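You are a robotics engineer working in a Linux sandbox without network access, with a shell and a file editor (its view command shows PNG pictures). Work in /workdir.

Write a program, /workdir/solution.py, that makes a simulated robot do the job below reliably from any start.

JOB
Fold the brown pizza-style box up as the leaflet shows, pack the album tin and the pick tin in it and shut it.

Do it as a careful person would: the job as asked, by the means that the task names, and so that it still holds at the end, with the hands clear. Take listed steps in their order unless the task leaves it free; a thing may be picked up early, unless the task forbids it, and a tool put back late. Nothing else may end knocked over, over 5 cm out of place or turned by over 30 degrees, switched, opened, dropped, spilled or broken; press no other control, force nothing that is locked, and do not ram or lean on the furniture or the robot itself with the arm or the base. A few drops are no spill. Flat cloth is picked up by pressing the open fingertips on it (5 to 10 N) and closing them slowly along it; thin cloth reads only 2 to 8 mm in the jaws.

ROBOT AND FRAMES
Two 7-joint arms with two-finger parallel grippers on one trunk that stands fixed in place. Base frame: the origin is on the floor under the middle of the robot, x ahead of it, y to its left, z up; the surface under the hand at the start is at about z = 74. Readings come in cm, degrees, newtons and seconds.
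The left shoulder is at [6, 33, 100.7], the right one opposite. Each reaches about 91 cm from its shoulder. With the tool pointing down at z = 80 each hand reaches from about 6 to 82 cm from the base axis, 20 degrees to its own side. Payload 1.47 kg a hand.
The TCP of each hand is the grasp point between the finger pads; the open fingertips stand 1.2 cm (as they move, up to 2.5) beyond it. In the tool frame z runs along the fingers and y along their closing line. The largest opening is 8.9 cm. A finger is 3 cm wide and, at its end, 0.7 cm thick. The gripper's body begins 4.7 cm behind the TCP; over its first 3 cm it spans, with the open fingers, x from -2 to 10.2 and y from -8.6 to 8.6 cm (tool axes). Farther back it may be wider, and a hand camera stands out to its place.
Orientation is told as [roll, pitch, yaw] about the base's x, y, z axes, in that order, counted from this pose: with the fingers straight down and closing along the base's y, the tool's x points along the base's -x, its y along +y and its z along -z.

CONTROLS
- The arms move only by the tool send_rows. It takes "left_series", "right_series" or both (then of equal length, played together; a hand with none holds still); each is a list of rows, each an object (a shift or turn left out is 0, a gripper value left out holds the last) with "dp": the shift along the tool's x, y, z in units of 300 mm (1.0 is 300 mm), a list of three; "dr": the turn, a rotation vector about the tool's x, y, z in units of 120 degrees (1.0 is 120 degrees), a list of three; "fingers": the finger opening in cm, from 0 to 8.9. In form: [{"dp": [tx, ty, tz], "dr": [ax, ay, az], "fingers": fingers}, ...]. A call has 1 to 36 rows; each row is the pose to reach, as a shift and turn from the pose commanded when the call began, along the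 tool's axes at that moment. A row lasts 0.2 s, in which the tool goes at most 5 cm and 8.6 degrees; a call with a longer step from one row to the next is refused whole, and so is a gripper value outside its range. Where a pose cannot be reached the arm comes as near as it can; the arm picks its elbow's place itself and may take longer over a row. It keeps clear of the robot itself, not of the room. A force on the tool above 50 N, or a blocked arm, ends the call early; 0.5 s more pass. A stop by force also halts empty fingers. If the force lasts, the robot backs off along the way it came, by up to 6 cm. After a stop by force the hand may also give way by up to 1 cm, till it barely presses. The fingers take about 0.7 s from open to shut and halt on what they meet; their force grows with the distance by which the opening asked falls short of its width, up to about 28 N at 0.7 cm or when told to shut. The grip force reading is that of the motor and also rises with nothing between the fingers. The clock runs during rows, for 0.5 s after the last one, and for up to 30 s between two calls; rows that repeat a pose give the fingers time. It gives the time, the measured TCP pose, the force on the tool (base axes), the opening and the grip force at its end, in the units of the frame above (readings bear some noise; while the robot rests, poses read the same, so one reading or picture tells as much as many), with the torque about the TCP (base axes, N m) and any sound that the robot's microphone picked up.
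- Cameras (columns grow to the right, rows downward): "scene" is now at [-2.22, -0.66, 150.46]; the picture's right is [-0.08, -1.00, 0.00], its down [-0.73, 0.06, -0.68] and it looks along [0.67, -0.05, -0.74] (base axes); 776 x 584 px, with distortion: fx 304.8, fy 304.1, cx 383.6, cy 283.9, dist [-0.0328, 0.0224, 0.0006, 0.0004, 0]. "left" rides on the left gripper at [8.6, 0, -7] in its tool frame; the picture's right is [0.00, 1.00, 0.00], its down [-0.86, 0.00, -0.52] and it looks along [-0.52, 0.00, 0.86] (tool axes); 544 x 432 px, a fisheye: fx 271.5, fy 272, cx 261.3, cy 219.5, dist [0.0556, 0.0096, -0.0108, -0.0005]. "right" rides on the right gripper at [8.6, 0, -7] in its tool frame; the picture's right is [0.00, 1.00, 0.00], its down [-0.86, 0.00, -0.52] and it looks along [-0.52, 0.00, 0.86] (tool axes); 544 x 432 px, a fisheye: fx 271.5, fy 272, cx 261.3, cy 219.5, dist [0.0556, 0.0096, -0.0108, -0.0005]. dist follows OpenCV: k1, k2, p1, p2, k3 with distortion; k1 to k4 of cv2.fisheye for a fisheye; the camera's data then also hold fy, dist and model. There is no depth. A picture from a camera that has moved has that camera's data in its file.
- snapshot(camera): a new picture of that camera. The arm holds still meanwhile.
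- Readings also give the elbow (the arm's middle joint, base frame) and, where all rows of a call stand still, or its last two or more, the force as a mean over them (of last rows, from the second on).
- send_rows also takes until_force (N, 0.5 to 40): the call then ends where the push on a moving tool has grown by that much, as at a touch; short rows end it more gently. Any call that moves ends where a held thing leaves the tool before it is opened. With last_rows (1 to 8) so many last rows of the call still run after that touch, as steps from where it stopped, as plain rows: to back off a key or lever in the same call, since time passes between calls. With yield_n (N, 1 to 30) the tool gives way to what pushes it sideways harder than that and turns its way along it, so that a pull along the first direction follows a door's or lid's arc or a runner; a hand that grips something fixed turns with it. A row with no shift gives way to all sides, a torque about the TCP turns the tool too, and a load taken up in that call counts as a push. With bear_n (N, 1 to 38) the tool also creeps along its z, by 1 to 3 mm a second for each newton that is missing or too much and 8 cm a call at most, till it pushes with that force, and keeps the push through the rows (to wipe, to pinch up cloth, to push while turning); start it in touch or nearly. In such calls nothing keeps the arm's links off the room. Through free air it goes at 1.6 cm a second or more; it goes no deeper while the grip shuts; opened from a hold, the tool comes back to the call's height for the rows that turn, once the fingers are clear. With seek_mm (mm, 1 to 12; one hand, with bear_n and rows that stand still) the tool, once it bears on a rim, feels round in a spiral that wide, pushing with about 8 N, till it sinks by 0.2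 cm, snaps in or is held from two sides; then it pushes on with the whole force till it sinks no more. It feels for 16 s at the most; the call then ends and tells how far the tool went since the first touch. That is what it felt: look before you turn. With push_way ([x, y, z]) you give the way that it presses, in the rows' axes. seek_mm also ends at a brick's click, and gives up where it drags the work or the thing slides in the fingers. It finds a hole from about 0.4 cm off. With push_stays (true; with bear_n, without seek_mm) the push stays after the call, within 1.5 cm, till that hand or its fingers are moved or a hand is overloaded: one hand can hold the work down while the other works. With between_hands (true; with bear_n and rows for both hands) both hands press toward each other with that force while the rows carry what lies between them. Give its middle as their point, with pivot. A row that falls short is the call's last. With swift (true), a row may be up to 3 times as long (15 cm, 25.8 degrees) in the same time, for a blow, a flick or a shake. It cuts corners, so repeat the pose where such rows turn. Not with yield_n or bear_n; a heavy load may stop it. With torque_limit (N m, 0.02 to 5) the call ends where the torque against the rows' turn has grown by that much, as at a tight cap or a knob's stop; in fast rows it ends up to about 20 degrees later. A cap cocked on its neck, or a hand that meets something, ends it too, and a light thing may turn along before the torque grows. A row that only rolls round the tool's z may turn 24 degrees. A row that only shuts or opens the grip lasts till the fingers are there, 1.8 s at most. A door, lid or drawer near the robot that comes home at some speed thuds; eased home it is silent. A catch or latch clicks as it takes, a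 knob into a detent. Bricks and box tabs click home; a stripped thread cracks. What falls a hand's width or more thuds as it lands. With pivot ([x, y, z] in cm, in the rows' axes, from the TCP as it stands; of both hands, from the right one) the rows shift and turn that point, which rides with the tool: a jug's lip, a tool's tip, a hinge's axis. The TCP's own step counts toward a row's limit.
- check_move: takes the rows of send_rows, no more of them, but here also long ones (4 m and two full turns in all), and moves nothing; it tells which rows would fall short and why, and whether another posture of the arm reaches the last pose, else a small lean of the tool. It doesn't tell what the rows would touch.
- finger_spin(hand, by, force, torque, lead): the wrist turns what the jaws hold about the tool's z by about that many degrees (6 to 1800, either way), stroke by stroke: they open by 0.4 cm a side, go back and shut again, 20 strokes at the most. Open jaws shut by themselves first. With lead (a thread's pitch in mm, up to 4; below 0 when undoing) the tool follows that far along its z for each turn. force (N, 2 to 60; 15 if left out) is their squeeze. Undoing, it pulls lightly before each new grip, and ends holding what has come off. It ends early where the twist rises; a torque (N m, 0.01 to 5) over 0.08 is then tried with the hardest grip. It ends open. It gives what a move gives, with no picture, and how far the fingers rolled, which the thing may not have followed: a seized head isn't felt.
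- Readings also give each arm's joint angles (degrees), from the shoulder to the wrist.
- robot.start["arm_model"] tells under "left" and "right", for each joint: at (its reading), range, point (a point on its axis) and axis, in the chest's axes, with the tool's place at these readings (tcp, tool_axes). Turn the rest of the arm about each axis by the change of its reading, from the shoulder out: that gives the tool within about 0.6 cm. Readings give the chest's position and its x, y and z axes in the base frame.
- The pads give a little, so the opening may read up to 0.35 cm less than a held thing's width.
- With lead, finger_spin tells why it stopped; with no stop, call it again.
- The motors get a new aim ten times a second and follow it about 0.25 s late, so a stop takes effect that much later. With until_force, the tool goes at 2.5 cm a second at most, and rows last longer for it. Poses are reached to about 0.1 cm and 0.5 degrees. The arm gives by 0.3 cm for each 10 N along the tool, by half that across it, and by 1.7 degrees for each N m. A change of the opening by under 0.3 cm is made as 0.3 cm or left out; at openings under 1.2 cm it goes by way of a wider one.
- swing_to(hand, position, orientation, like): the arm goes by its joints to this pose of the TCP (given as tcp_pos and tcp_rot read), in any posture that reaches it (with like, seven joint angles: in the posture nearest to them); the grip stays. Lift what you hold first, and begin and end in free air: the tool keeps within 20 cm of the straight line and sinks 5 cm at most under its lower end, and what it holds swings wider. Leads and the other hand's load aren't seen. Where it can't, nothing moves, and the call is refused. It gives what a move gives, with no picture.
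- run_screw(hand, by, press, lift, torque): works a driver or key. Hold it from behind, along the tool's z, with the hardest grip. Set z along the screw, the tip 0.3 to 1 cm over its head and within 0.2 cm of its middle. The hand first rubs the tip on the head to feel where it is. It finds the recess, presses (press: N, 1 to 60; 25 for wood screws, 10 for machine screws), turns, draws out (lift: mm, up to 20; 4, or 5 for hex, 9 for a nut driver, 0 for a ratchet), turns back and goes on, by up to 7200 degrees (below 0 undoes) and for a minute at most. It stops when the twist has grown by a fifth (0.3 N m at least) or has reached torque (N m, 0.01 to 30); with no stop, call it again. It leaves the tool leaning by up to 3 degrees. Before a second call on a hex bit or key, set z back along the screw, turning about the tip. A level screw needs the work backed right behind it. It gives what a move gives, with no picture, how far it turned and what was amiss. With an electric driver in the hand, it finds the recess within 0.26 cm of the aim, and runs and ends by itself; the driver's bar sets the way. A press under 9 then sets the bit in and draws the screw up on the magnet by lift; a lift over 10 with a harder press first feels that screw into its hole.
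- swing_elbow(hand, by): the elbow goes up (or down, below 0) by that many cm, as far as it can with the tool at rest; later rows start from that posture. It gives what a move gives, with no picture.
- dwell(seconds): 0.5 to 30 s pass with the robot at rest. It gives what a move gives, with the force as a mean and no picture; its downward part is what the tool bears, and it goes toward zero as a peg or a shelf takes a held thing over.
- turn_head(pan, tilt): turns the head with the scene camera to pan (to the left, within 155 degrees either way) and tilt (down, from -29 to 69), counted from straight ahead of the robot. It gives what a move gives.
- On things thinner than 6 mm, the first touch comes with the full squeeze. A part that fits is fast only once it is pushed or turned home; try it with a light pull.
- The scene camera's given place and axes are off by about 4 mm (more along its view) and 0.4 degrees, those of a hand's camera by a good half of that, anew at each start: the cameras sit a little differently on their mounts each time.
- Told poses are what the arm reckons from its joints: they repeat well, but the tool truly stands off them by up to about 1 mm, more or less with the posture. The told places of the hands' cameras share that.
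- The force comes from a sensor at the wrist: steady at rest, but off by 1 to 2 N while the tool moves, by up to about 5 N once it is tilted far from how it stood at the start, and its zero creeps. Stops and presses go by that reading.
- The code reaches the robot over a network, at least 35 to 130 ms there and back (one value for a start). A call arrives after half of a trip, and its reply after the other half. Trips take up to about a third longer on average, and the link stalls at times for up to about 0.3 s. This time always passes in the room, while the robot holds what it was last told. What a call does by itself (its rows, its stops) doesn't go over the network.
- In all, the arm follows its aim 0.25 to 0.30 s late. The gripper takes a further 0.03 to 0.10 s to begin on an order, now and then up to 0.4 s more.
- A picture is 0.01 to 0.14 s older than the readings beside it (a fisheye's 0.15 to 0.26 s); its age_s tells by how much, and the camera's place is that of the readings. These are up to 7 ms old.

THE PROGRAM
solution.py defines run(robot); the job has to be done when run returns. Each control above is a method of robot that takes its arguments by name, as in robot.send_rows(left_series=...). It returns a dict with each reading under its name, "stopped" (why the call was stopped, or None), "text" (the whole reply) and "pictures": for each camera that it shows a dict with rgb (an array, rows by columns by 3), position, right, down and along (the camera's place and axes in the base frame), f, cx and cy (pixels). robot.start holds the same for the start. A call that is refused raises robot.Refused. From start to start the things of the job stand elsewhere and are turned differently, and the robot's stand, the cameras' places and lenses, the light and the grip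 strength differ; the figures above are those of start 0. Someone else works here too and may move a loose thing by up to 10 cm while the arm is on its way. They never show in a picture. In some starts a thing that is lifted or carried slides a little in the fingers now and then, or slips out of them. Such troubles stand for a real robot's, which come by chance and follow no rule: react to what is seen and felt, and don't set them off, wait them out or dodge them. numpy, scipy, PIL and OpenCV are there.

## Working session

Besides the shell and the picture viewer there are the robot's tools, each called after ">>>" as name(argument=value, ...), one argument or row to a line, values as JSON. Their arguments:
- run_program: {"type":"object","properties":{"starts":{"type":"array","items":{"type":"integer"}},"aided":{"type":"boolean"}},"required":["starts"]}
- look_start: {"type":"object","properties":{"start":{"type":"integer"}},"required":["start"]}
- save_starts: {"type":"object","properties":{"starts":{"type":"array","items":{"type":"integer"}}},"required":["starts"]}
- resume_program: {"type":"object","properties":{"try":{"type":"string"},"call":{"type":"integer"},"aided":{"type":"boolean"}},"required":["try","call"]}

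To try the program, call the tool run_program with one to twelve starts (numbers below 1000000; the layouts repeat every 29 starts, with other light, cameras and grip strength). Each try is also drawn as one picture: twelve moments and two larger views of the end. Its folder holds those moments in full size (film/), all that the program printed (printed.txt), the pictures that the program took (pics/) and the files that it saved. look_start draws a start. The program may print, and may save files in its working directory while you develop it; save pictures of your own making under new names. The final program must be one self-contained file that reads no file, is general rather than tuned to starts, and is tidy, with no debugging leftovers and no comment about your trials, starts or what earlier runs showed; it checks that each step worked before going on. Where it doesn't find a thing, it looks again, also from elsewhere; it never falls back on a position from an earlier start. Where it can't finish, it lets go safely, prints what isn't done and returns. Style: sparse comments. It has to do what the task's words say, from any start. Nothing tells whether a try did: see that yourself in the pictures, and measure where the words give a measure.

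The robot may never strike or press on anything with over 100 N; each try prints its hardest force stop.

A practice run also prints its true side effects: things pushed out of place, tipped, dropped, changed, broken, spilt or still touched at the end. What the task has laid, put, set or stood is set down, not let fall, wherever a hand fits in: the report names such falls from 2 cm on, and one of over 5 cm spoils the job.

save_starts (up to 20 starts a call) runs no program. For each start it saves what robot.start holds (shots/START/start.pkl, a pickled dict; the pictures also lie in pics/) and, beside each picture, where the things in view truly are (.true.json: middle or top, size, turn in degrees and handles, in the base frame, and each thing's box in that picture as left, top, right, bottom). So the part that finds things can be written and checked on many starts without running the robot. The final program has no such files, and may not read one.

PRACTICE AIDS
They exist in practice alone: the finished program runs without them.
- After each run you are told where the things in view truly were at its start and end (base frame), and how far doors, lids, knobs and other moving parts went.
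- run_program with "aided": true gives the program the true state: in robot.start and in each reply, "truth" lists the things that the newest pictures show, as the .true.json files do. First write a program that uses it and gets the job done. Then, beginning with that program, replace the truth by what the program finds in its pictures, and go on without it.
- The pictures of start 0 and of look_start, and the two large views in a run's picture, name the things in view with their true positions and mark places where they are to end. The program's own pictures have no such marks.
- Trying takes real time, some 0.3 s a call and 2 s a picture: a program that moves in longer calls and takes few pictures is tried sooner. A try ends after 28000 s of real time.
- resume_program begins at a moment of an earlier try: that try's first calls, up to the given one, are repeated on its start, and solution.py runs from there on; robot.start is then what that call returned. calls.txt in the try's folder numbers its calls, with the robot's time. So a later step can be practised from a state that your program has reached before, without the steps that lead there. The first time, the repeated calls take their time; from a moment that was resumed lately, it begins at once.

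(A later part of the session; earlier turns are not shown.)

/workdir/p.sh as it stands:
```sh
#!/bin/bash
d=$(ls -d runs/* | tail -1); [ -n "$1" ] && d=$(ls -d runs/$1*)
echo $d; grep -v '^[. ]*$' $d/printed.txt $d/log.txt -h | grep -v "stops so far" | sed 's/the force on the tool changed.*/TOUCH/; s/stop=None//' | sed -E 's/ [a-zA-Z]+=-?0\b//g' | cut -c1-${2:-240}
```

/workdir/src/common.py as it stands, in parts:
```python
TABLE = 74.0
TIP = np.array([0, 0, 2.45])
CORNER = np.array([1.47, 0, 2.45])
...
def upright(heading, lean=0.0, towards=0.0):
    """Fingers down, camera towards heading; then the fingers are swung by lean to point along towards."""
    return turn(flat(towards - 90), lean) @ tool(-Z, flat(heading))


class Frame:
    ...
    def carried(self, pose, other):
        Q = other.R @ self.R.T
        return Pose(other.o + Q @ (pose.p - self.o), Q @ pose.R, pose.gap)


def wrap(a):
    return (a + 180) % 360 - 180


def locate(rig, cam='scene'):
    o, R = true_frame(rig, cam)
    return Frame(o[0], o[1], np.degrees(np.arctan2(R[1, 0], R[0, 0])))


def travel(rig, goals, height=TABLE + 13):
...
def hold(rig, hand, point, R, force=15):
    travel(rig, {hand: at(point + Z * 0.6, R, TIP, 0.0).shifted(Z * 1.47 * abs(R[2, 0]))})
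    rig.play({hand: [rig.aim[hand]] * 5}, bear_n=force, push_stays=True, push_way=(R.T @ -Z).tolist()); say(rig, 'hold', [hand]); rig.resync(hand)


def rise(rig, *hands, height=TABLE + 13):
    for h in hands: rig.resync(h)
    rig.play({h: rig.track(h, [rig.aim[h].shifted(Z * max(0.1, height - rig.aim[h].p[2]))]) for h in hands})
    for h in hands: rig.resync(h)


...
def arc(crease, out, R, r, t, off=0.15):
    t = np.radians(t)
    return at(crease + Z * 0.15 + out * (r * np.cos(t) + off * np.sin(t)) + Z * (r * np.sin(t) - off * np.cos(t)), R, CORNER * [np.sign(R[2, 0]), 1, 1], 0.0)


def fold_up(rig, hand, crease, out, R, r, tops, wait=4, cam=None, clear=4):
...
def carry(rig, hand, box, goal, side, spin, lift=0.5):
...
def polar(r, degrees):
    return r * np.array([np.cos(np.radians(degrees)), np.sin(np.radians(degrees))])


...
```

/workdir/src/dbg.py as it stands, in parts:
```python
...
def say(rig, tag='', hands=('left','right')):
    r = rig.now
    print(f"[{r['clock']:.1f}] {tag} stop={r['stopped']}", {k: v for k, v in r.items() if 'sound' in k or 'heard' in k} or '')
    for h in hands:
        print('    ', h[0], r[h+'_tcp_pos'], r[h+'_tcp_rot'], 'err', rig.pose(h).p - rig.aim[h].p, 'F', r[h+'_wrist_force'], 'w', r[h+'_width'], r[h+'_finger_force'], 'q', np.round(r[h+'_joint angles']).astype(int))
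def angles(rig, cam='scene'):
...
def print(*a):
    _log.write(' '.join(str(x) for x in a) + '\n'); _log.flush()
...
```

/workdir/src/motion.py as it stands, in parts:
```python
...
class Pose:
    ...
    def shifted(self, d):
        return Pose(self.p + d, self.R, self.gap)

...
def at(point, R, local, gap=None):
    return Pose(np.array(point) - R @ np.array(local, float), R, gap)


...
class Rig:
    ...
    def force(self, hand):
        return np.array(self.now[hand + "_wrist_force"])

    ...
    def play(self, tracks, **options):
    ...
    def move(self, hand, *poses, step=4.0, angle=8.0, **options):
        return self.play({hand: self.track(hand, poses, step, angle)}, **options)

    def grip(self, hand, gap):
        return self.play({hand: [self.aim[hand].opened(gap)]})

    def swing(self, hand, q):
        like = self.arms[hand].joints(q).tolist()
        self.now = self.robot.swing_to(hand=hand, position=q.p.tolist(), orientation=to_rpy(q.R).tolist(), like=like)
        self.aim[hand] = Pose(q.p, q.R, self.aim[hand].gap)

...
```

>>> resume_program(
  try="025_start0",
  call=177,
  aided=true,
)

```text
start 0: the program ran to its end; ended at 282 s after 27 calls; force stops 0; side effects: mailer is still touched; picture: runs/027_start0/film.png
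truly, at the start (base frame, cm): brown pizza-style box middle [61.2, -7.5, 74.1], turned -179.0 degrees; album tin middle [82.6, 0.3, 74.9], turned -102.0 degrees; brown pizza-style box inside top [61.2, -7.6, 74.3], turned -179.0 degrees; pick tin middle [81.2, -20.4, 74.8], turned 120.0 degrees; brown pizza-style box right lid wing middle [50.7, -28.1, 74.1], turned to 0.0 degrees (shut 90.0, open 0.0); brown pizza-style box right back ear middle [49.5, -17.9, 74.1], turned to 0.0 degrees (shut 90.0, open 0.0); brown pizza-style box right front ear middle [49.2, 2.6, 74.1], turned to -0.0 degrees (shut 90.0, open 0.0); brown pizza-style box lid middle [61.4, -27.6, 74.1], turned to 0.0 degrees (shut 90.0, open 0.0); brown pizza-style box inner wall middle [61.0, 8.8, 74.1], turned to -0.0 degrees (shut 90.0, open 0.0); brown pizza-style box wall top middle [61.0, 5.8, 74.1], turned to -0.0 degrees (shut 90.0, open 0.0); brown pizza-style box lid flap middle [61.5, -36.9, 74.1], turned to 0.0 degrees (shut 90.0, open 0.0); brown pizza-style box front wall middle [61.0, 2.9, 74.1], turned to -0.0 degrees (shut 90.0, open 0.0); brown pizza-style box back wall middle [61.3, -17.8, 74.1], turned to -0.0 degrees (shut 90.0, open 0.0); brown pizza-style box right side middle [49.3, -7.6, 74.1], turned to -0.0 degrees (shut 90.0, open 0.0); brown pizza-style box left lid wing middle [72.1, -27.8, 74.1], turned to 0.0 degrees (shut 90.0, open 0.0); brown pizza-style box left front ear middle [72.8, 2.9, 74.1], turned to -0.0 degrees (shut 90.0, open 0.0)
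truly, at the end (base frame, cm): brown pizza-style box middle [46.1, -11.5, 74.1], turned -4.0 degrees; album tin middle [82.6, 0.3, 74.9], turned -102.0 degrees; brown pizza-style box inside top [46.1, -11.3, 74.3], turned -4.0 degrees; pick tin middle [81.2, -20.4, 74.8], turned 120.0 degrees; brown pizza-style box inner wall middle [45.6, -18.5, 77.0], turned to 99.0 degrees (shut 90.0, open 0.0); brown pizza-style box front wall middle [45.6, -19.2, 76.8], turned to 89.5 degrees (shut 90.0, open 0.0); brown pizza-style box wall top middle [45.6, -18.8, 79.5], turned to 80.1 degrees (shut 90.0, open 0.0); brown pizza-style box right back ear middle [52.8, -4.5, 76.9], turned to 88.0 degrees (shut 90.0, open 0.0); brown pizza-style box right front ear middle [51.9, -19.2, 76.9], turned to 89.6 degrees (shut 90.0, open 0.0); brown pizza-style box back wall middle [46.7, -1.2, 74.1], turned to 0.1 degrees (shut 90.0, open 0.0); brown pizza-style box left back ear middle [40.3, -3.4, 76.9], turned to 81.7 degrees (shut 90.0, open 0.0); brown pizza-style box right side middle [55.3, -12.1, 76.8], turned to 88.8 degrees (shut 90.0, open 0.0); brown pizza-style box left side middle [36.9, -10.9, 76.8], turned to 88.8 degrees (shut 90.0, open 0.0); brown pizza-style box lid middle [47.3, 8.6, 74.2], turned to -0.1 degrees (shut 90.0, open 0.0); brown pizza-style box right lid wing middle [58.1, 8.2, 74.2], turned to 0.3 degrees (shut 90.0, open 0.0); brown pizza-style box left lid wing middle [36.7, 9.6, 74.2], turned to 0.3 degrees (shut 90.0, open 0.0)
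truly, parts that move: brown pizza-style box right lid wing turns from 90 (shut) to 0 (open) degrees: 0 at the start, 0 to 0.3 on the way, 0.3 at the end; brown pizza-style box right back ear turns from 90 (shut) to 0 (open) degrees: 0 at the start, 0 to 88 on the way, 88 at the end; brown pizza-style box right front ear turns from 90 (shut) to 0 (open) degrees: -0 at the start, -0 to 91.4 on the way, 89.6 at the end; brown pizza-style box lid turns from 90 (shut) to 0 (open) degrees: 0 at the start, -0.1 to 0 on the way, -0.1 at the end; brown pizza-style box inner wall turns from 90 (shut) to 0 (open) degrees: -0 at the start, -0 to 109.4 on the way, 99 at the end; brown pizza-style box wall top turns from 90 (shut) to 0 (open) degrees: -0 at the start, -0 to 95.8 on the way, 80.1 at the end; brown pizza-style box lid flap turns from 90 (shut) to 0 (open) degrees: 0 at the start, 0 to 0 on the way, 0 at the end; brown pizza-style box front wall turns from 90 (shut) to 0 (open) degrees: -0 at the start, -0 to 90.5 on the way, 89.5 at the end
```

```bash
cd /workdir; ./p.sh
```

```text
runs/027_start0
   TRUTH BOX [46.2, -11.3, 74.1] -3.0 t0 FW=89 IW=65 WT=96 lbe=82 ls=90 rbe=88 rfe=90 rs=90
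[264.9] tilt -2 1.3  
     r [45.88, -17.97, 77.99] [0.7, 0.1, 176.6] err [ 0.08 -0.07  0.24] F [-2.7, -1.9, 11.4] w 2.31 27.0 q [ 27  12  -6 138   1  31  24]
   TRUTH BOX [46.2, -11.3, 74.1] -3.0 t0 FW=90 IW=69 WT=92 lbe=82 ls=89 rbe=88 rfe=90 rs=89
[266.9] tilt 12 1.3  
     r [45.86, -18.79, 77.94] [-11.5, -0.1, 176.6] err [ 0.09 -0.3   0.24] F [-1.4, -5.7, 12.2] w 1.67 23.4 q [ 16  10   1 141  24  26  -1]
   TRUTH BOX [46.2, -11.3, 74.1] -3.0 t0 FW=89 IW=93 WT=76 lbe=82 ls=88 rbe=88 rfe=90 rs=88
[268.3] tilt -2 1.3  
     r [45.89, -18.25, 77.83] [1.4, 0.1, 176.6] err [ 0.11 -0.03  0.08] F [0.3, -2.2, 7.8] w 1.67 24.2 q [ 27  12  -6 138   0  31  24]
   TRUTH BOX [46.2, -11.3, 74.1] -3.0 t0 FW=90 IW=98 WT=73 lbe=82 ls=88 rbe=88 rfe=91 rs=88
[270.2] tilt 12 1.3  
     r [45.85, -18.78, 77.77] [-9.8, 0.0, 176.6] err [0.1  0.03 0.07] F [2.1, 2.7, 6.5] w 1.56 28.0 q [ 17  11   0 141  21  26   2]
   TRUTH BOX [46.2, -11.2, 74.1] -3.0 t0 FW=89 IW=103 WT=69 lbe=82 ls=88 rbe=88 rfe=90 rs=88
[271.6] tilt -2 1.3  
     r [45.87, -18.63, 77.68] [1.6, 0.1, 176.4] err [ 0.09 -0.36 -0.07] F [0.4, -6.2, 6.9] w 0.95 20.1 q [ 26  12  -6 138  -1  30  25]
   TRUTH BOX [46.2, -11.2, 74.1] -3.0 t0 FW=90 IW=109 WT=71 lbe=82 ls=88 rbe=88 rfe=90 rs=88
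[273.4] tilt 10 1.5  
     r [45.8, -18.97, 77.63] [-7.7, 0.0, 176.7] err [ 0.07  0.12 -0.28] F [2.3, 4.3, 1.6] w 1.39 25.9 q [ 18  11  -1 141  17  26   6]
   TRUTH BOX [46.1, -11.4, 74.1] -3.0 t0 FW=90 IW=108 WT=70 lbe=82 ls=88 rbe=88 rfe=90 rs=88
   NOTE ['heard: click, click']
[275.1] tilt -2 1.6  {'heard': 'click, click'}
     r [45.74, -18.76, 77.66] [1.7, 0.0, 176.2] err [-0.04 -0.4  -0.39] F [2.2, -5.8, 0.1] w 0.95 26.2 q [ 26  12  -6 138  -1  31  25]
   TRUTH BOX [46.1, -11.4, 74.2] -4.0 t0 FW=90 IW=100 WT=80 lbe=82 ls=89 rbe=88 rfe=90 rs=89
[276.9] tilt 8 1.7  
     r [45.7, -18.99, 77.62] [-5.4, -0.1, 176.4] err [-0.04  0.01 -0.51] F [1.8, 3.2, 0.2] w 1.29 28.1 q [ 20  11  -2 141  12  27  11]
   TRUTH BOX [46.1, -11.5, 74.1] -4.0 t0 FW=90 IW=100 WT=80 lbe=82 ls=89 rbe=88 rfe=90 rs=89
[277.9] tilt 0 1.7  
     r [45.67, -18.87, 77.62] [0.5, -0.1, 176.4] err [-0.1  -0.38 -0.53] F [1.8, -3.6, 0.1] w 0.92 21.8 q [ 25  12  -5 139   1  30  23]
   TRUTH BOX [46.1, -11.5, 74.1] -4.0 t0 FW=90 IW=100 WT=80 lbe=82 ls=89 rbe=88 rfe=90 rs=89
[278.8] tilt 0 2.2  
     r [45.68, -18.85, 78.0] [0.9, -0.1, 176.4] err [-0.08 -0.17 -0.65] F [3.5, 0.4, -0.3] w 0.95 21.4 q [ 25  11  -5 139   0  31  23]
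   TRUTH BOX [46.1, -11.5, 74.3] -4.0 t1 BW=2 FW=90 IW=100 WT=80 lbe=82 ls=89 rbe=88 rfe=90 rs=89
[279.6] tilt 0 2.7  
     r [45.57, -18.82, 78.31] [1.5, -0.1, 176.3] err [-0.19 -0.16 -0.84] F [3.4, 1.4, -2.5] w 0.99 22.4 q [ 25  11  -5 139  -1  32  25]
   TRUTH BOX [46.0, -11.5, 74.5] -4.0 t3 BW=3 FW=90 IW=100 WT=80 lbe=82 ls=89 rbe=88 rfe=90 rs=89
[280.4] tilt 0 1.5  
     r [45.68, -18.91, 77.64] [0.3, -0.2, 176.5] err [-0.08 -0.27 -0.31] F [-0.8, -3.5, 2.3] w 0.95 21.9 q [ 24  12  -5 139   2  30  22]
   TRUTH BOX [46.1, -11.5, 74.1] -4.0 t0 FW=90 IW=100 WT=80 lbe=82 ls=89 rbe=88 rfe=90 rs=89
   TRUTH BOX [46.1, -11.5, 74.1] -4.0 t0 FW=90 IW=99 WT=80 lbe=82 ls=89 rbe=88 rfe=90 rs=89
```

```bash
cd /workdir; tail -4 runs/027_start0/calls.txt; cat > e5.py <<'E'

def run(robot):
    rig = Rig(robot)
    edge = 39.5
    rise(rig, 'right', 'left')
    box = locate(rig, 'right')
    travel(rig, {'left': Pose([50, 25, 92], upright(0)), 'right': Pose([40, -5, 90], upright(0, 40, 0))})
    hold(rig, 'left', box(-2, -22, 0.3), upright(0, 20, -90))
    fold_up(rig, 'right', box(8.7, -19.5), box.u, upright(0, 40, 0), 3.4, (90, 130, 150, 160, 170), wait=0.5)
    rise(rig, 'left', 'right')
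    box = locate(rig, 'right')
    travel(rig, {'left': Pose([50, 45, 95], upright(0))})
    carry(rig, 'right', box, Frame(edge + 6, 10, 0), 1, 180)
    box = locate(rig, 'right')
    travel(rig, {'left': Pose([40, 5, 90], upright(0, 40, 0)), 'right': Pose([50, -25, 92], upright(0))})
    hold(rig, 'right', box(2, -22, 0.3), upright(0, 20, 90))
    fold_up(rig, 'left', box(-8.7, -19.5), -box.u, upright(0, 40, 0), 3.4, (150,), wait=6)
    rise(rig, 'left', 'right')
    box = locate(rig, 'right')
E
cat src/motion.py src/dbg.py src/common.py e5.py > solution.py
```

```text
201 280.4 s send_rows
202 280.5 s snapshot
203 281.6 s send_rows
204 281.7 s snapshot
```

>>> resume_program(
  try="027_start0",
  call=204,
  aided=true,
)

```text
start 0: the program ran to its end; ended at 351 s after 43 calls; force stops 0; side effects: none; picture: runs/028_start0/film.png
truly, at the start (base frame, cm): brown pizza-style box middle [61.2, -7.5, 74.1], turned -179.0 degrees; album tin middle [82.6, 0.3, 74.9], turned -102.0 degrees; brown pizza-style box inside top [61.2, -7.6, 74.3], turned -179.0 degrees; pick tin middle [81.2, -20.4, 74.8], turned 120.0 degrees; brown pizza-style box right lid wing middle [50.7, -28.1, 74.1], turned to 0.0 degrees (shut 90.0, open 0.0); brown pizza-style box right back ear middle [49.5, -17.9, 74.1], turned to 0.0 degrees (shut 90.0, open 0.0); brown pizza-style box right front ear middle [49.2, 2.6, 74.1], turned to -0.0 degrees (shut 90.0, open 0.0); brown pizza-style box lid middle [61.4, -27.6, 74.1], turned to 0.0 degrees (shut 90.0, open 0.0); brown pizza-style box inner wall middle [61.0, 8.8, 74.1], turned to -0.0 degrees (shut 90.0, open 0.0); brown pizza-style box wall top middle [61.0, 5.8, 74.1], turned to -0.0 degrees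 (shut 90.0, open 0.0); brown pizza-style box lid flap middle [61.5, -36.9, 74.1], turned to 0.0 degrees (shut 90.0, open 0.0); brown pizza-style box front wall middle [61.0, 2.9, 74.1], turned to -0.0 degrees (shut 90.0, open 0.0); brown pizza-style box back wall middle [61.3, -17.8, 74.1], turned to -0.0 degrees (shut 90.0, open 0.0); brown pizza-style box right side middle [49.3, -7.6, 74.1], turned to -0.0 degrees (shut 90.0, open 0.0); brown pizza-style box left lid wing middle [72.1, -27.8, 74.1], turned to 0.0 degrees (shut 90.0, open 0.0); brown pizza-style box left front ear middle [72.8, 2.9, 74.1], turned to -0.0 degrees (shut 90.0, open 0.0)
truly, at the end (base frame, cm): brown pizza-style box middle [45.8, 10.3, 74.2], turned 177.0 degrees; album tin middle [82.6, 0.3, 74.9], turned -102.0 degrees; brown pizza-style box inside top [45.8, 10.2, 74.3], turned 177.0 degrees; pick tin middle [81.2, -20.4, 74.8], turned 120.0 degrees; brown pizza-style box lid middle [44.6, -9.7, 74.1], turned to 0.0 degrees (shut 90.0, open 0.0); brown pizza-style box left lid wing middle [53.6, -10.6, 76.1], turned to 78.3 degrees (shut 90.0, open 0.0); brown pizza-style box right lid wing middle [35.6, -9.5, 76.2], turned to 82.5 degrees (shut 90.0, open 0.0); brown pizza-style box lid flap middle [44.0, -19.1, 74.2], turned to 0.4 degrees (shut 90.0, open 0.0); brown pizza-style box back wall middle [45.2, 0.0, 74.2], turned to -0.1 degrees (shut 90.0, open 0.0); brown pizza-style box left back ear middle [51.6, 2.2, 76.8], turned to 81.7 degrees (shut 90.0, open 0.0); brown pizza-style box right back ear middle [39.1, 3.3, 76.9], turned to 87.6 degrees (shut 90.0, open 0.0); brown pizza-style box right side middle [36.6, 10.9, 76.8], turned to 88.8 degrees (shut 90.0, open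 0.0); brown pizza-style box left side middle [54.9, 9.8, 76.8], turned to 89.4 degrees (shut 90.0, open 0.0); brown pizza-style box right front ear middle [40.0, 18.0, 76.9], turned to 89.6 degrees (shut 90.0, open 0.0); brown pizza-style box wall top middle [46.2, 17.7, 79.5], turned to 80.2 degrees (shut 90.0, open 0.0); brown pizza-style box inner wall middle [46.2, 17.3, 77.0], turned to 98.9 degrees (shut 90.0, open 0.0)
truly, parts that move: brown pizza-style box right lid wing turns from 90 (shut) to 0 (open) degrees: 0 at the start, 0 to 140.3 on the way, 82.5 at the end; brown pizza-style box right back ear turns from 90 (shut) to 0 (open) degrees: 0 at the start, 0 to 88 on the way, 87.6 at the end; brown pizza-style box right front ear turns from 90 (shut) to 0 (open) degrees: -0 at the start, -0 to 91.4 on the way, 89.6 at the end; brown pizza-style box lid turns from 90 (shut) to 0 (open) degrees: 0 at the start, -0.1 to 0.1 on the way, 0 at the end; brown pizza-style box inner wall turns from 90 (shut) to 0 (open) degrees: -0 at the start, -0 to 109.4 on the way, 98.9 at the end; brown pizza-style box wall top turns from 90 (shut) to 0 (open) degrees: -0 at the start, -0 to 95.8 on the way, 80.2 at the end; brown pizza-style box lid flap turns from 90 (shut) to 0 (open) degrees: 0 at the start, 0 to 0.4 on the way, 0.4 at the end; brown pizza-style box front wall turns from 90 (shut) to 0 (open) degrees: -0 at the start, -0 to 90.5 on the way, 89.6 at the end
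```

```bash
cd /workdir; ./p.sh
```

```text
runs/028_start0
   TRUTH BOX [46.0, -11.3, 74.1] -4.0 t0 FW=90 IW=99 WT=80 lbe=82 ls=89 rbe=88 rfe=90 rs=89
[289.8] hold  
     l [49.35, 11.31, 76.65] [20.2, 0.3, 179.9] err [ 0.04 -0.07 -0.55] F [-4.0, 2.6, 14.8] w 0.0 22.8 q [-43  44  61 130 -40  27  44]
[293.3] under  
     r [32.33, 8.86, 73.07] [0.3, 39.8, -179.8] err [-0.06 -0.03 -0.06] F [0.3, -0.7, 0.4] w 0.0 20.2 q [ 38  34  32 126 -90  52 141]
90 [-3.8 -0.6  0.8] 
   TRUTH BOX [46.3, -11.4, 74.2] -4.0 t0 IW=99 WT=80 lbe=82 lfe=90 llw=78 ls=89 rbe=88 rs=89
130 [-2.3 -1.1  3.4] 
   TRUTH BOX [46.3, -11.4, 74.1] -4.0 t0 IW=99 WT=80 lbe=82 lfe=90 llw=120 ls=89 rbe=88 rs=89
150 [-1.6 -1.1  5.2] 
   TRUTH BOX [46.3, -11.4, 74.2] -4.0 t0 IW=99 WT=80 lbe=82 lfe=90 llw=140 ls=89 rbe=88 rs=89
160 [-7.3 -6.3 16.7] 
   TRUTH BOX [46.3, -11.4, 74.2] -4.0 t0 IW=99 WT=80 lbe=82 lfe=90 llw=141 ls=89 rbe=88 rs=89
[300.2] top  
     r [38.59, 8.64, 77.17] [0.1, 40.1, -179.9] err [-0.33  0.14  0.78] F [-7.3, -6.3, 16.7] w 0.0 21.8 q [ 32  29  30 124 -88  47 131]
   TRUTH BOX [46.3, -11.4, 74.2] -4.0 t0 IW=99 WT=80 lbe=82 lfe=90 llw=78 ls=89 rbe=88 rs=89
   TRUTH BOX [46.2, -11.4, 74.2] -4.0 t0 IW=99 WT=80 lbe=82 llw=78 ls=89 rbe=88 rs=89
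[314.4] pinched  
     r [37.25, -6.82, 78.63] [-0.1, 0.0, 86.5] err [-0.01  0.04 -0.02] F [0.6, -1.0, 0.7] w 0.27 25.0 q [ 16   9  23 142  -7  30 139]
[322.1] carried  
     r [54.41, 5.59, 78.63] [-0.3, 0.2, -93.4] err [-0.03  0.13 -0.02] F [0.8, -1.0, 1.0] w 0.27 24.6 q [ 10  48  37  88 -32  56 -30]
   TRUTH BOX [45.4, 10.4, 74.1] 177.0 t0 FW=90 IW=99 WT=80 lbe=82 lfe=90 llw=78 ls=89 rbe=88 rfe=90 rs=89
[331.2] hold  
     r [46.17, -12.47, 76.58] [-20.0, 0.2, -179.6] err [ 0.09  0.05 -0.62] F [-4.5, -1.5, 15.0] w 0.0 22.1 q [-13  19  35 138  24  20  -3]
[333.4] SHORT  
     l [25.38, -8.22, 78.18] [0.0, 39.9, -180.0] err [-0.08 -0.12  0.25] F [0.1, -0.5, -0.9] w 0.0 22.8 q [-72 -20 149 135 -60  34 131]
[335.7] under  
     l [29.45, -8.22, 73.12] [-0.1, 39.7, 179.9] err [-0.    0.12 -0.01] F [0.0, -0.5, -0.9] w 0.0 23.0 q [-77 -32 147 131 -65  24 136]
150 [-3.8  2.1  5.8] 
   TRUTH BOX [45.8, 10.4, 74.2] 177.0 t0 IW=99 WT=80 lbe=82 llw=78 ls=89 rbe=88 rfe=90 rlw=140 rs=89
[339.9] top  
     l [35.77, -8.73, 77.29] [0.3, 39.9, -179.8] err [ 0.06 -0.01  0.38] F [-3.8, 2.1, 5.8] w 0.0 21.6 q [-83 -28 145 128 -63  23 125]
   TRUTH BOX [45.8, 10.4, 74.2] 177.0 t0 IW=99 WT=80 lbe=82 llw=78 ls=89 rbe=88 rfe=90 rlw=82 rs=89
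   TRUTH BOX [45.8, 10.3, 74.2] 177.0 t0 IW=99 WT=80 lbe=82 llw=78 ls=89 rbe=88 rfe=90 rlw=82 rs=89
```

```bash
cd /workdir; tail -2 runs/028_start0/calls.txt; cat > e5.py <<'E'

def run(robot):
    rig = Rig(robot)
    edge = 39.5
    box = locate(rig, 'right')
    rig.move('left', Pose([40, 10, 92], upright(0)))
    rig.swing('left', Pose([45, 15, 92], upright(0))); say(rig, 'swung')
    travel(rig, {'right': Pose([36, -28, 88], upright(-100, 40, 80))})
    hold(rig, 'left', box(0, -19, 0.3), upright(0, 20, -90))
    R = upright(-100, 40, 80)
    fold_up(rig, 'right', box(-6.0, -27.2), -box.v, R, 3.4, (130, 150), wait=0.5)
    for w in (5, 10, 30, 30):
        rig.move('right', arc(box(-6.0, -27.2), -box.v, R, 3.4, 60))
        rig.play({'right': [arc(box(-6.0, -27.2), -box.v, R, 3.4, x) for x in np.arange(60, 151, 10)]}); print(w, rig.force('right')); angles(rig, 'right')
        robot.dwell(seconds=w)
        rig.play({'right': [arc(box(-6.0, -27.2), -box.v, R, 3.4, x) for x in np.arange(150, 59, -10)]}); angles(rig, 'right')
    robot.dwell(seconds=30); angles(rig, 'right')
    rig.move('right', rig.aim['right'].shifted(-box.v * 3 + Z * 3))
    rise(rig, 'left', 'right')
    box = locate(rig, 'right')
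E
cat src/motion.py src/dbg.py src/common.py e5.py > solution.py
```

```text
246 351.0 s send_rows
247 351.1 s snapshot
```

>>> resume_program(
  try="028_start0",
  call=247,
  aided=true,
)

```text
start 0: the program ran to its end; ended at 512 s after 45 calls; force stops 0; side effects: none; picture: runs/029_start0/film.png
truly, at the start (base frame, cm): brown pizza-style box middle [61.2, -7.5, 74.1], turned -179.0 degrees; album tin middle [82.6, 0.3, 74.9], turned -102.0 degrees; brown pizza-style box inside top [61.2, -7.6, 74.3], turned -179.0 degrees; pick tin middle [81.2, -20.4, 74.8], turned 120.0 degrees; brown pizza-style box right lid wing middle [50.7, -28.1, 74.1], turned to 0.0 degrees (shut 90.0, open 0.0); brown pizza-style box right back ear middle [49.5, -17.9, 74.1], turned to 0.0 degrees (shut 90.0, open 0.0); brown pizza-style box right front ear middle [49.2, 2.6, 74.1], turned to -0.0 degrees (shut 90.0, open 0.0); brown pizza-style box lid middle [61.4, -27.6, 74.1], turned to 0.0 degrees (shut 90.0, open 0.0); brown pizza-style box inner wall middle [61.0, 8.8, 74.1], turned to -0.0 degrees (shut 90.0, open 0.0); brown pizza-style box wall top middle [61.0, 5.8, 74.1], turned to -0.0 degrees (shut 90.0, open 0.0); brown pizza-style box lid flap middle [61.5, -36.9, 74.1], turned to 0.0 degrees (shut 90.0, open 0.0); brown pizza-style box front wall middle [61.0, 2.9, 74.1], turned to -0.0 degrees (shut 90.0, open 0.0); brown pizza-style box back wall middle [61.3, -17.8, 74.1], turned to -0.0 degrees (shut 90.0, open 0.0); brown pizza-style box right side middle [49.3, -7.6, 74.1], turned to -0.0 degrees (shut 90.0, open 0.0); brown pizza-style box left lid wing middle [72.1, -27.8, 74.1], turned to 0.0 degrees (shut 90.0, open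 0.0); brown pizza-style box left front ear middle [72.8, 2.9, 74.1], turned to -0.0 degrees (shut 90.0, open 0.0)
truly, at the end (base frame, cm): brown pizza-style box middle [46.2, 10.3, 74.2], turned 176.0 degrees; album tin middle [82.6, 0.3, 74.9], turned -102.0 degrees; brown pizza-style box inside top [46.1, 10.1, 74.3], turned 176.0 degrees; pick tin middle [81.2, -20.4, 74.8], turned 120.0 degrees; brown pizza-style box lid middle [44.8, -9.8, 74.1], turned to 0.0 degrees (shut 90.0, open 0.0); brown pizza-style box lid flap middle [44.4, -16.4, 76.3], turned to 103.5 degrees (shut 90.0, open 0.0); brown pizza-style box right lid wing middle [35.9, -9.5, 76.2], turned to 82.3 degrees (shut 90.0, open 0.0); brown pizza-style box left lid wing middle [53.9, -10.7, 76.1], turned to 78.1 degrees (shut 90.0, open 0.0); brown pizza-style box back wall middle [45.5, 0.0, 74.2], turned to -0.0 degrees (shut 90.0, open 0.0); brown pizza-style box left back ear middle [51.9, 2.1, 76.8], turned to 81.5 degrees (shut 90.0, open 0.0); brown pizza-style box right back ear middle [39.4, 3.3, 76.9], turned to 87.5 degrees (shut 90.0, open 0.0); brown pizza-style box right side middle [37.0, 10.9, 76.8], turned to 88.7 degrees (shut 90.0, open 0.0); brown pizza-style box left side middle [55.3, 9.7, 76.8], turned to 89.1 degrees (shut 90.0, open 0.0); brown pizza-style box wall top middle [46.6, 17.6, 79.5], turned to 80.4 degrees (shut 90.0, open 0.0); brown pizza-style box inner wall middle [46.6, 17.2, 77.0], turned to 98.7 degrees (shut 90.0, open 0.0); brown pizza-style box front wall middle [46.7, 18.0, 76.8], turned to 89.5 degrees (shut 90.0, open 0.0)
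truly, parts that move: brown pizza-style box right lid wing turns from 90 (shut) to 0 (open) degrees: 0 at the start, 0 to 140.3 on the way, 82.3 at the end; brown pizza-style box right back ear turns from 90 (shut) to 0 (open) degrees: 0 at the start, 0 to 88 on the way, 87.5 at the end; brown pizza-style box right front ear turns from 90 (shut) to 0 (open) degrees: -0 at the start, -0 to 89.6 on the way, 89.6 at the end; brown pizza-style box lid turns from 90 (shut) to 0 (open) degrees: 0 at the start, -0.1 to 0.1 on the way, 0 at the end; brown pizza-style box inner wall turns from 90 (shut) to 0 (open) degrees: -0 at the start, -0 to 99 on the way, 98.7 at the end; brown pizza-style box wall top turns from 90 (shut) to 0 (open) degrees: -0 at the start, -0 to 80.4 on the way, 80.4 at the end; brown pizza-style box lid flap turns from 90 (shut) to 0 (open) degrees: 0 at the start, 0 to 171.8 on the way, 103.5 at the end; brown pizza-style box front wall turns from 90 (shut) to 0 (open) degrees: -0 at the start, -0 to 89.6 on the way, 89.5 at the end
```

```bash
cd /workdir; ./p.sh
```

```text
runs/029_start0
   TRUTH BOX [45.8, 10.3, 74.2] 177.0 t0 IW=99 WT=80 lbe=82 llw=78 ls=89 rbe=88 rfe=90 rlw=82 rs=89
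[356.1] swung  
     l [45.06, 14.96, 92.05] [0.1, 0.1, 179.8] err [ 0.06 -0.04  0.05] F [-0.1, -0.1, -0.3] w 0.0 22.4 q [ 20  -4   5 130   0  54  24]
     r [46.17, -12.5, 86.23] [-19.9, 0.1, -179.8] err [-0.01  0.08 -0.05] F [1.0, -0.6, 0.3] w 0.0 22.6 q [-16   2  37 136  29  38  -2]
[363.5] hold  
     l [44.83, -7.93, 76.65] [20.5, 0.4, 179.8] err [ 0.17 -0.1  -0.55] F [-5.5, 4.1, 16.0] w 0.0 23.0 q [ 32  30  13 119  26  20  19]
[367.2] under  
     r [37.5, -22.58, 73.17] [-0.2, -40.0, 80.1] err [-0.01 -0.03  0.04] F [0.9, -0.7, 0.3] w 0.0 22.7 q [-25  14  26 154  82  34  22]
130 [ 1.  -3.7  1.1] 
   TRUTH BOX [46.0, 10.2, 74.2] 177.0 t0 FLAP=131 FW=90 IW=99 WT=80 lbe=82 llw=78 ls=89 rbe=88 rlw=82 rs=89
150 [-3.1 -7.8 12.8] 
   TRUTH BOX [46.0, 10.2, 74.2] 177.0 t0 FLAP=160 FW=90 IW=99 WT=80 lbe=82 llw=78 ls=89 rbe=88 rlw=82 rs=89
[372.2] top  
     r [37.9, -16.52, 77.28] [0.3, -39.6, 79.7] err [ 0.02 -0.23  0.37] F [-3.1, -7.8, 12.8] w 0.0 22.1 q [-18   5  32 155  86  33  34]
   TRUTH BOX [46.0, 10.2, 74.2] 177.0 t0 FLAP=88 FW=90 IW=99 WT=80 lbe=82 llw=78 ls=89 rbe=88 rlw=82 rs=89
5 [-3.  -8.5 10.7]
   TRUTH BOX [46.0, 10.2, 74.2] 177.0 t0 FLAP=163 FW=90 IW=99 WT=80 lbe=82 llw=78 ls=89 rbe=88 rlw=82 rs=89
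   TRUTH BOX [46.0, 10.2, 74.2] 177.0 t0 FLAP=98 FW=90 IW=99 WT=80 lbe=82 llw=78 ls=89 rbe=88 rlw=82 rs=89
10 [-2.2 -6.9  9.8]
   TRUTH BOX [46.0, 10.2, 74.2] 177.0 t0 FLAP=165 FW=90 IW=99 WT=80 lbe=82 llw=78 ls=89 rbe=88 rlw=82 rs=89
   TRUTH BOX [46.1, 10.2, 74.2] 177.0 t0 FLAP=99 FW=90 IW=99 WT=80 lbe=82 llw=78 ls=89 rbe=88 rlw=82 rs=89
30 [-2.9 -7.5 11.2]
   TRUTH BOX [46.1, 10.2, 74.2] 177.0 t0 FLAP=169 FW=90 IW=99 WT=80 lbe=82 llw=78 ls=89 rbe=88 rlw=82 rs=89
   TRUTH BOX [46.2, 10.2, 74.2] 176.0 t0 FLAP=104 FW=90 IW=99 WT=80 lbe=82 llw=78 ls=89 rbe=88 rlw=82 rs=89
30 [-2.6 -6.6 10.1]
   TRUTH BOX [46.2, 10.2, 74.2] 176.0 t0 FLAP=167 FW=90 IW=99 WT=80 lbe=82 llw=78 ls=89 rbe=88 rlw=82 rs=89
   TRUTH BOX [46.2, 10.2, 74.2] 176.0 t0 FLAP=104 FW=90 IW=99 WT=80 lbe=82 llw=78 ls=89 rbe=88 rlw=82 rs=89
   TRUTH BOX [46.2, 10.2, 74.2] 176.0 t0 FLAP=104 FW=90 IW=99 WT=80 lbe=82 llw=78 ls=89 rbe=88 rlw=82 rs=89
   TRUTH BOX [46.2, 10.3, 74.2] 176.0 t0 FLAP=104 FW=90 IW=99 WT=80 lbe=82 llw=78 ls=89 rbe=88 rlw=82 rs=89
```

```bash
cd /workdir; tail -1 runs/029_start0/calls.txt; cat > e5.py <<'E'

def on_lid(box, u, wall, lid, d, off):
    p = np.array([7.6, 0.15]) + polar(5.3, wall) + polar(d, wall + lid) + polar(off, wall + lid - 90)
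    return box(u, -p[0], p[1])

def run(robot):
    rig = Rig(robot)
    edge = 39.5
    box = locate(rig, 'right')
    hold(rig, 'left', box(0, 2, 0.3), upright(0, 15, -90))
    R = upright(-100, 40, 80)
    a = arc(box(-6.5, -7.6), -box.v, R, 18.3, 0)
    travel(rig, {'right': a.shifted(-box.v * 4 + Z * 3)})
    rig.move('right', a.shifted(-box.v * 4 - Z * 1.8), a.shifted(-Z * 1.8), step=2)
    last = -4
    for t in (30, 60, 80, 90, 100):
        rig.play({'right': [arc(box(-6.5, -7.6), -box.v, R, 18.3, x) for x in np.arange(last + 5, t + 2, 5)]}); print(t, rig.force('right'), rig.now['stopped']); angles(rig, 'left'); last = t
    robot.dwell(seconds=5)
    rig.play({'right': [arc(box(-6.5, -7.6), -box.v, R, 18.3, x) for x in np.arange(95, 35, -5)]})
    rig.move('right', rig.aim['right'].shifted(-box.v * 6))
    rise(rig, 'left', 'right', height=TABLE + 18)
    box = locate(rig, 'left')
    # carry by the front wall
    q = at(box(0, 7.35, 2.5), upright(box.yaw), TIP, 4)
    travel(rig, {'left': q}); rig.grip('left', 0); say(rig, 'pinched', ['left'])
    goal = Frame(edge + 14, 0, 0)
    g = box.carried(rig.aim['left'], goal)
    rig.move('left', rig.aim['left'].shifted(Z * 0.5), g.shifted(Z * 0.5), g, step=2)
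    box = locate(rig, 'left')
    R = upright(90, 60, 90)
    travel(rig, {'right': at(on_lid(box, 0, 40, 0, 13, 2), R, TIP, 0)}, height=TABLE + 18); say(rig, 'behind')
    for w in (50, 60, 70, 80, 90):
        rig.move('right', at(on_lid(box, 0, w, 0, 13, 0.15), R, CORNER, 0), step=2)
    angles(rig, 'left')
    for l in range(5, 41, 5):
        rig.move('right', at(on_lid(box, 0, 90, l, 13, 0.15), R, CORNER, 0), step=2)
    say(rig, 'half'); angles(rig, 'left')
E
cat src/motion.py src/dbg.py src/common.py e5.py > solution.py
```

```text
292 511.7 s snapshot
```

>>> resume_program(
  try="029_start0",
  call=292,
  aided=true,
)

```text
start 0: the program ran to its end; ended at 560 s after 42 calls; force stops 0; side effects: mailer front is still touched; mailer inner is still touched; picture: runs/030_start0/film.png
truly, at the start (base frame, cm): brown pizza-style box middle [61.2, -7.5, 74.1], turned -179.0 degrees; album tin middle [82.6, 0.3, 74.9], turned -102.0 degrees; brown pizza-style box inside top [61.2, -7.6, 74.3], turned -179.0 degrees; pick tin middle [81.2, -20.4, 74.8], turned 120.0 degrees; brown pizza-style box right lid wing middle [50.7, -28.1, 74.1], turned to 0.0 degrees (shut 90.0, open 0.0); brown pizza-style box right back ear middle [49.5, -17.9, 74.1], turned to 0.0 degrees (shut 90.0, open 0.0); brown pizza-style box right front ear middle [49.2, 2.6, 74.1], turned to -0.0 degrees (shut 90.0, open 0.0); brown pizza-style box lid middle [61.4, -27.6, 74.1], turned to 0.0 degrees (shut 90.0, open 0.0); brown pizza-style box inner wall middle [61.0, 8.8, 74.1], turned to -0.0 degrees (shut 90.0, open 0.0); brown pizza-style box wall top middle [61.0, 5.8, 74.1], turned to -0.0 degrees (shut 90.0, open 0.0); brown pizza-style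 box lid flap middle [61.5, -36.9, 74.1], turned to 0.0 degrees (shut 90.0, open 0.0); brown pizza-style box front wall middle [61.0, 2.9, 74.1], turned to -0.0 degrees (shut 90.0, open 0.0); brown pizza-style box back wall middle [61.3, -17.8, 74.1], turned to -0.0 degrees (shut 90.0, open 0.0); brown pizza-style box right side middle [49.3, -7.6, 74.1], turned to -0.0 degrees (shut 90.0, open 0.0); brown pizza-style box left lid wing middle [72.1, -27.8, 74.1], turned to 0.0 degrees (shut 90.0, open 0.0); brown pizza-style box left front ear middle [72.8, 2.9, 74.1], turned to -0.0 degrees (shut 90.0, open 0.0)
truly, at the end (base frame, cm): brown pizza-style box middle [53.4, 0.0, 74.2], turned 180.0 degrees; album tin middle [82.6, 0.3, 74.9], turned -102.0 degrees; brown pizza-style box inside top [53.4, -0.2, 74.3], turned 180.0 degrees; pick tin middle [81.2, -20.4, 74.8], turned 120.0 degrees; brown pizza-style box wall top middle [53.4, 7.3, 79.5], turned to 89.5 degrees (shut 90.0, open 0.0); brown pizza-style box inner wall middle [53.4, 7.0, 76.9], turned to 91.0 degrees (shut 90.0, open 0.0); brown pizza-style box front wall middle [53.4, 7.7, 76.8], turned to 89.5 degrees (shut 90.0, open 0.0); brown pizza-style box left front ear middle [59.7, 7.3, 76.9], turned to 89.6 degrees (shut 90.0, open 0.0); brown pizza-style box right lid wing middle [44.3, -18.7, 79.7], turned to 82.3 degrees (shut 90.0, open 0.0); brown pizza-style box right side middle [44.2, 0.0, 76.8], turned to 89.2 degrees (shut 90.0, open 0.0); brown pizza-style box left side middle [62.6, -0.1, 76.8], turned to 89.2 degrees (shut 90.0, open 0.0); brown pizza-style box lid middle [53.3, -19.4, 77.8], turned to 22.7 degrees (shut 90.0, open 0.0); brown pizza-style box right back ear middle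 [47.1, -7.5, 76.8], turned to 87.4 degrees (shut 90.0, open 0.0); brown pizza-style box left back ear middle [59.6, -7.8, 76.8], turned to 81.9 degrees (shut 90.0, open 0.0); brown pizza-style box back wall middle [53.3, -10.3, 74.4], turned to 4.4 degrees (shut 90.0, open 0.0); brown pizza-style box left lid wing middle [62.4, -18.8, 79.7], turned to 78.1 degrees (shut 90.0, open 0.0)
truly, parts that move: brown pizza-style box right lid wing turns from 90 (shut) to 0 (open) degrees: 0 at the start, 0 to 82.5 on the way, 82.3 at the end; brown pizza-style box right back ear turns from 90 (shut) to 0 (open) degrees: 0 at the start, 0 to 87.6 on the way, 87.4 at the end; brown pizza-style box right front ear turns from 90 (shut) to 0 (open) degrees: -0 at the start, -0 to 89.6 on the way, 89.6 at the end; brown pizza-style box lid turns from 90 (shut) to 0 (open) degrees: 0 at the start, 0 to 65.2 on the way, 22.7 at the end; brown pizza-style box inner wall turns from 90 (shut) to 0 (open) degrees: -0 at the start, -0 to 98.9 on the way, 91 at the end; brown pizza-style box wall top turns from 90 (shut) to 0 (open) degrees: -0 at the start, -0 to 89.5 on the way, 89.5 at the end; brown pizza-style box lid flap turns from 90 (shut) to 0 (open) degrees: 0 at the start, 0 to 169.9 on the way, 101.7 at the end; brown pizza-style box front wall turns from 90 (shut) to 0 (open) degrees: -0 at the start, -0 to 90.5 on the way, 89.5 at the end
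```

```bash
cd /workdir; ./p.sh
```

```text
runs/030_start0
   TRUTH BOX [46.2, 10.3, 74.2] 176.0 t0 FLAP=102 FW=90 IW=99 WT=80 lbe=82 llw=78 ls=89 rbe=88 rlw=82 rs=89
[514.5] SHORT  
     l [46.47, 12.97, 77.45] [14.9, 0.2, -179.8] err [0.13 0.04 0.18] F [-1.5, 1.9, 6.0] w 0.0 22.8 q [ 19  15   5 137  30  26  -3]
[516.8] hold  
     l [46.48, 12.92, 77.37] [14.2, 0.6, -179.6] err [ 0.14 -0.01  0.1 ] F [-4.7, 1.5, 14.9] w 0.0 22.3 q [ 20  15   4 137  29  25  -2]
30 [ 1.8 -1.7 -0.3] None
   TRUTH BOX [46.2, 10.3, 74.4] 176.0 t2 BW=21 FLAP=102 FW=90 IW=91 LID=12 WT=88 lbe=82 lfe=90 ls=89 rbe=88 rlw=82 rs=89
60 [ 1.5 -2.  -0.7] None
   TRUTH BOX [46.2, 10.3, 74.6] 176.0 t3 BW=25 FLAP=102 FW=90 IW=90 LID=42 WT=89 lbe=82 lfe=90 ls=89 rbe=88 rlw=82 rs=89
80 [ 1.4 -2.   0.8] None
   TRUTH BOX [46.2, 10.2, 74.2] 176.0 t0 BW=25 FLAP=102 FW=90 IW=90 LID=65 WT=89 lbe=83 lfe=90 ls=89 rbe=88 rlw=82 rs=89
90 [ 1.6 -1.4  0.5] None
   TRUTH BOX [46.2, 10.2, 74.1] 176.0 t0 BW=4 FLAP=102 FW=90 IW=90 LID=23 WT=89 lbe=82 lfe=90 ls=89 rbe=88 rlw=82 rs=89
100 [ 1.5 -1.2  0.4] None
   TRUTH BOX [46.2, 10.2, 74.1] 176.0 t0 BW=4 FLAP=102 FW=90 IW=90 LID=23 WT=89 lbe=82 lfe=90 ls=89 rbe=88 rlw=82 rs=89
   TRUTH BOX [46.1, 10.3, 74.1] 177.0 t0 BW=4 FLAP=102 FW=90 IW=90 LID=23 WT=89 lbe=82 lfe=90 ls=89 rbe=88 rlw=82 rs=89
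[540.9] pinched  
     l [46.56, 17.64, 78.93] [0.0, -0.3, 176.6] err [ 0.02  0.   -0.02] F [-0.4, 0.3, -0.1] w 0.95 27.4 q [ 18  12   3 136  -1  33  18]
   TRUTH BOX [53.4, 0.0, 74.2] 180.0 t0 BW=4 FLAP=102 FW=90 IW=91 LID=23 WT=90 lbe=82 lfe=90 ls=89 rbe=87 rlw=82 rs=89
[548.2] SHORT  
     r [49.8, -23.74, 92.11] [39.8, 42.1, -32.1] err [-3.6   1.29  6.5 ] F [1.1, -1.1, 0.6] w 0.0 22.7 q [ 56  57 -90 118  86 124 175]
[549.0] behind  
     l [53.45, 7.31, 78.91] [0.2, -0.3, 179.7] err [-0.05 -0.04 -0.04] F [-0.4, 0.0, -0.5] w 0.95 27.9 q [ 24  27   4 112  -2  41  30]
     r [49.8, -23.71, 91.93] [39.5, 42.2, -32.3] err [-3.6   1.32  6.32] F [1.3, -0.8, -0.1] w 0.0 22.8 q [ 56  66 -94 118  91 133 175]
   TRUTH BOX [53.4, 0.0, 74.2] 180.0 t0 BW=4 FLAP=102 FW=90 IW=91 LID=23 WT=90 lbe=82 lfe=90 ls=89 rbe=87 rlw=82 rs=89
[559.6] half  
     l [53.45, 7.31, 78.92] [0.2, -0.2, 179.7] err [-0.05 -0.04 -0.03] F [-0.7, 0.1, -0.6] w 0.95 27.3 q [ 24  27   4 112  -2  41  30]
     r [45.24, -15.16, 90.62] [40.6, 39.6, -26.4] err [ -8.16 -12.94   1.16] F [1.6, -1.3, 0.5] w 0.0 23.3 q [ 76  58 -94 129  90 121 175]
   TRUTH BOX [53.4, 0.0, 74.2] 180.0 t0 BW=4 FLAP=102 FW=90 IW=91 LID=23 WT=90 lbe=82 lfe=90 ls=89 rbe=87 rlw=82 rs=89
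```

```bash
cd /workdir; cat > e5.py <<'E'

def on_lid(box, u, wall, lid, d, off):
    p = np.array([7.6, 0.15]) + polar(5.3, wall) + polar(d, wall + lid) + polar(off, wall + lid - 90)
    return box(u, -p[0], p[1])

def go(rig, hand, q, height=TABLE + 14):
    a = rig.aim[hand]
    if a.p[2] < height: rig.move(hand, a.shifted(Z * (height - a.p[2])))
    rig.swing(hand, q.shifted(Z * max(0, height - q.p[2])))
    rig.move(hand, q)

def ear_pose(box, su, sv, t, side=89, r=4.0):
    R = upright(wrap(2 * box.yaw) / 2)
    c, s = np.cos(np.radians(t)), np.sin(np.radians(t))
    off = 0.15 + 1.47 * abs(c) + 1.2 * abs(s)
    lean = 1.3 / np.tan(np.radians(side))
    return at(box(su * (9.2 + lean - r * s + off * c), sv * (7.3 + r * c + off * s), 1.3), R, TIP, 0.0)

def run(robot):
    rig = Rig(robot)
    edge = 39.5
    box = locate(rig, 'right')
    go(rig, 'right', Pose([46, -15, 90], upright(0), 0))
    q = at(box(0, 7.35, 2.5), upright(box.yaw), TIP, 4)
    travel(rig, {'left': q}); rig.grip('left', 0); say(rig, 'pinched', ['left'])
    for su, top in ((1, 168), (-1, 160)):
        travel(rig, {'right': ear_pose(box, su, -1, 60)})
        rig.play({'right': [ear_pose(box, su, -1, t) for t in np.arange(top - 96, top + 1, 12)]}); say(rig, 'ear', ['right']); angles(rig, 'right')
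        robot.dwell(seconds=5)
        rig.play({'right': [ear_pose(box, su, -1, t) for t in np.arange(top - 12, 80, -12)]})
        rise(rig, 'right'); angles(rig, 'right')
    R = upright(-100, 40, 80)
    crease = box(-6.0, -7.6)
    a = arc(crease, -box.v, R, 17.5, 0)
    go(rig, 'right', a.shifted(-box.v * 5 + Z * 3))
    rig.move('right', a.shifted(-box.v * 5 - Z * 2.5), a.shifted(-Z * 2.5), step=2)
    last = -9
    for t in (30, 60, 80, 90, 100):
        rig.play({'right': [arc(crease, -box.v, R, 17.5, x) for x in np.arange(last + 5, t + 2, 5)]}); print(t, rig.force('right'), rig.now['stopped']); angles(rig, 'left'); last = t
    robot.dwell(seconds=5)
    rig.play({'right': [arc(crease, -box.v, R, 17.5, x) for x in np.arange(95, 35, -5)]})
    rig.move('right', rig.aim['right'].shifted(-box.v * 7))
    box = locate(rig, 'left')
    goal = Frame(edge + 14, 0, 0)
    rig.move('right', Pose([45, -35, 95], rig.aim['right'].R))
    g = box.carried(rig.aim['left'], goal)
    rig.move('left', rig.aim['left'].shifted(Z * 0.5), g.shifted(Z * 0.5), g, step=2)
    box = locate(rig, 'left')
    R = upright(90, 55, 90)
    go(rig, 'right', at(on_lid(box, 0, 40, 0, 13, 2), R, TIP, 0)); say(rig, 'behind')
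    rig.move('right', *[at(on_lid(box, 0, w, 0, 13, 0.15), R, CORNER, 0) for w in (50, 60, 70, 80, 90)], step=2)
    angles(rig, 'left')
    rig.move('right', *[at(on_lid(box, 0, 90, l, 13, 0.15), R, CORNER, 0) for l in range(5, 31, 5)], step=2)
    say(rig, 'half'); angles(rig, 'left')
E
cat src/motion.py src/dbg.py src/common.py e5.py > solution.py
```

```text
(no output)
```

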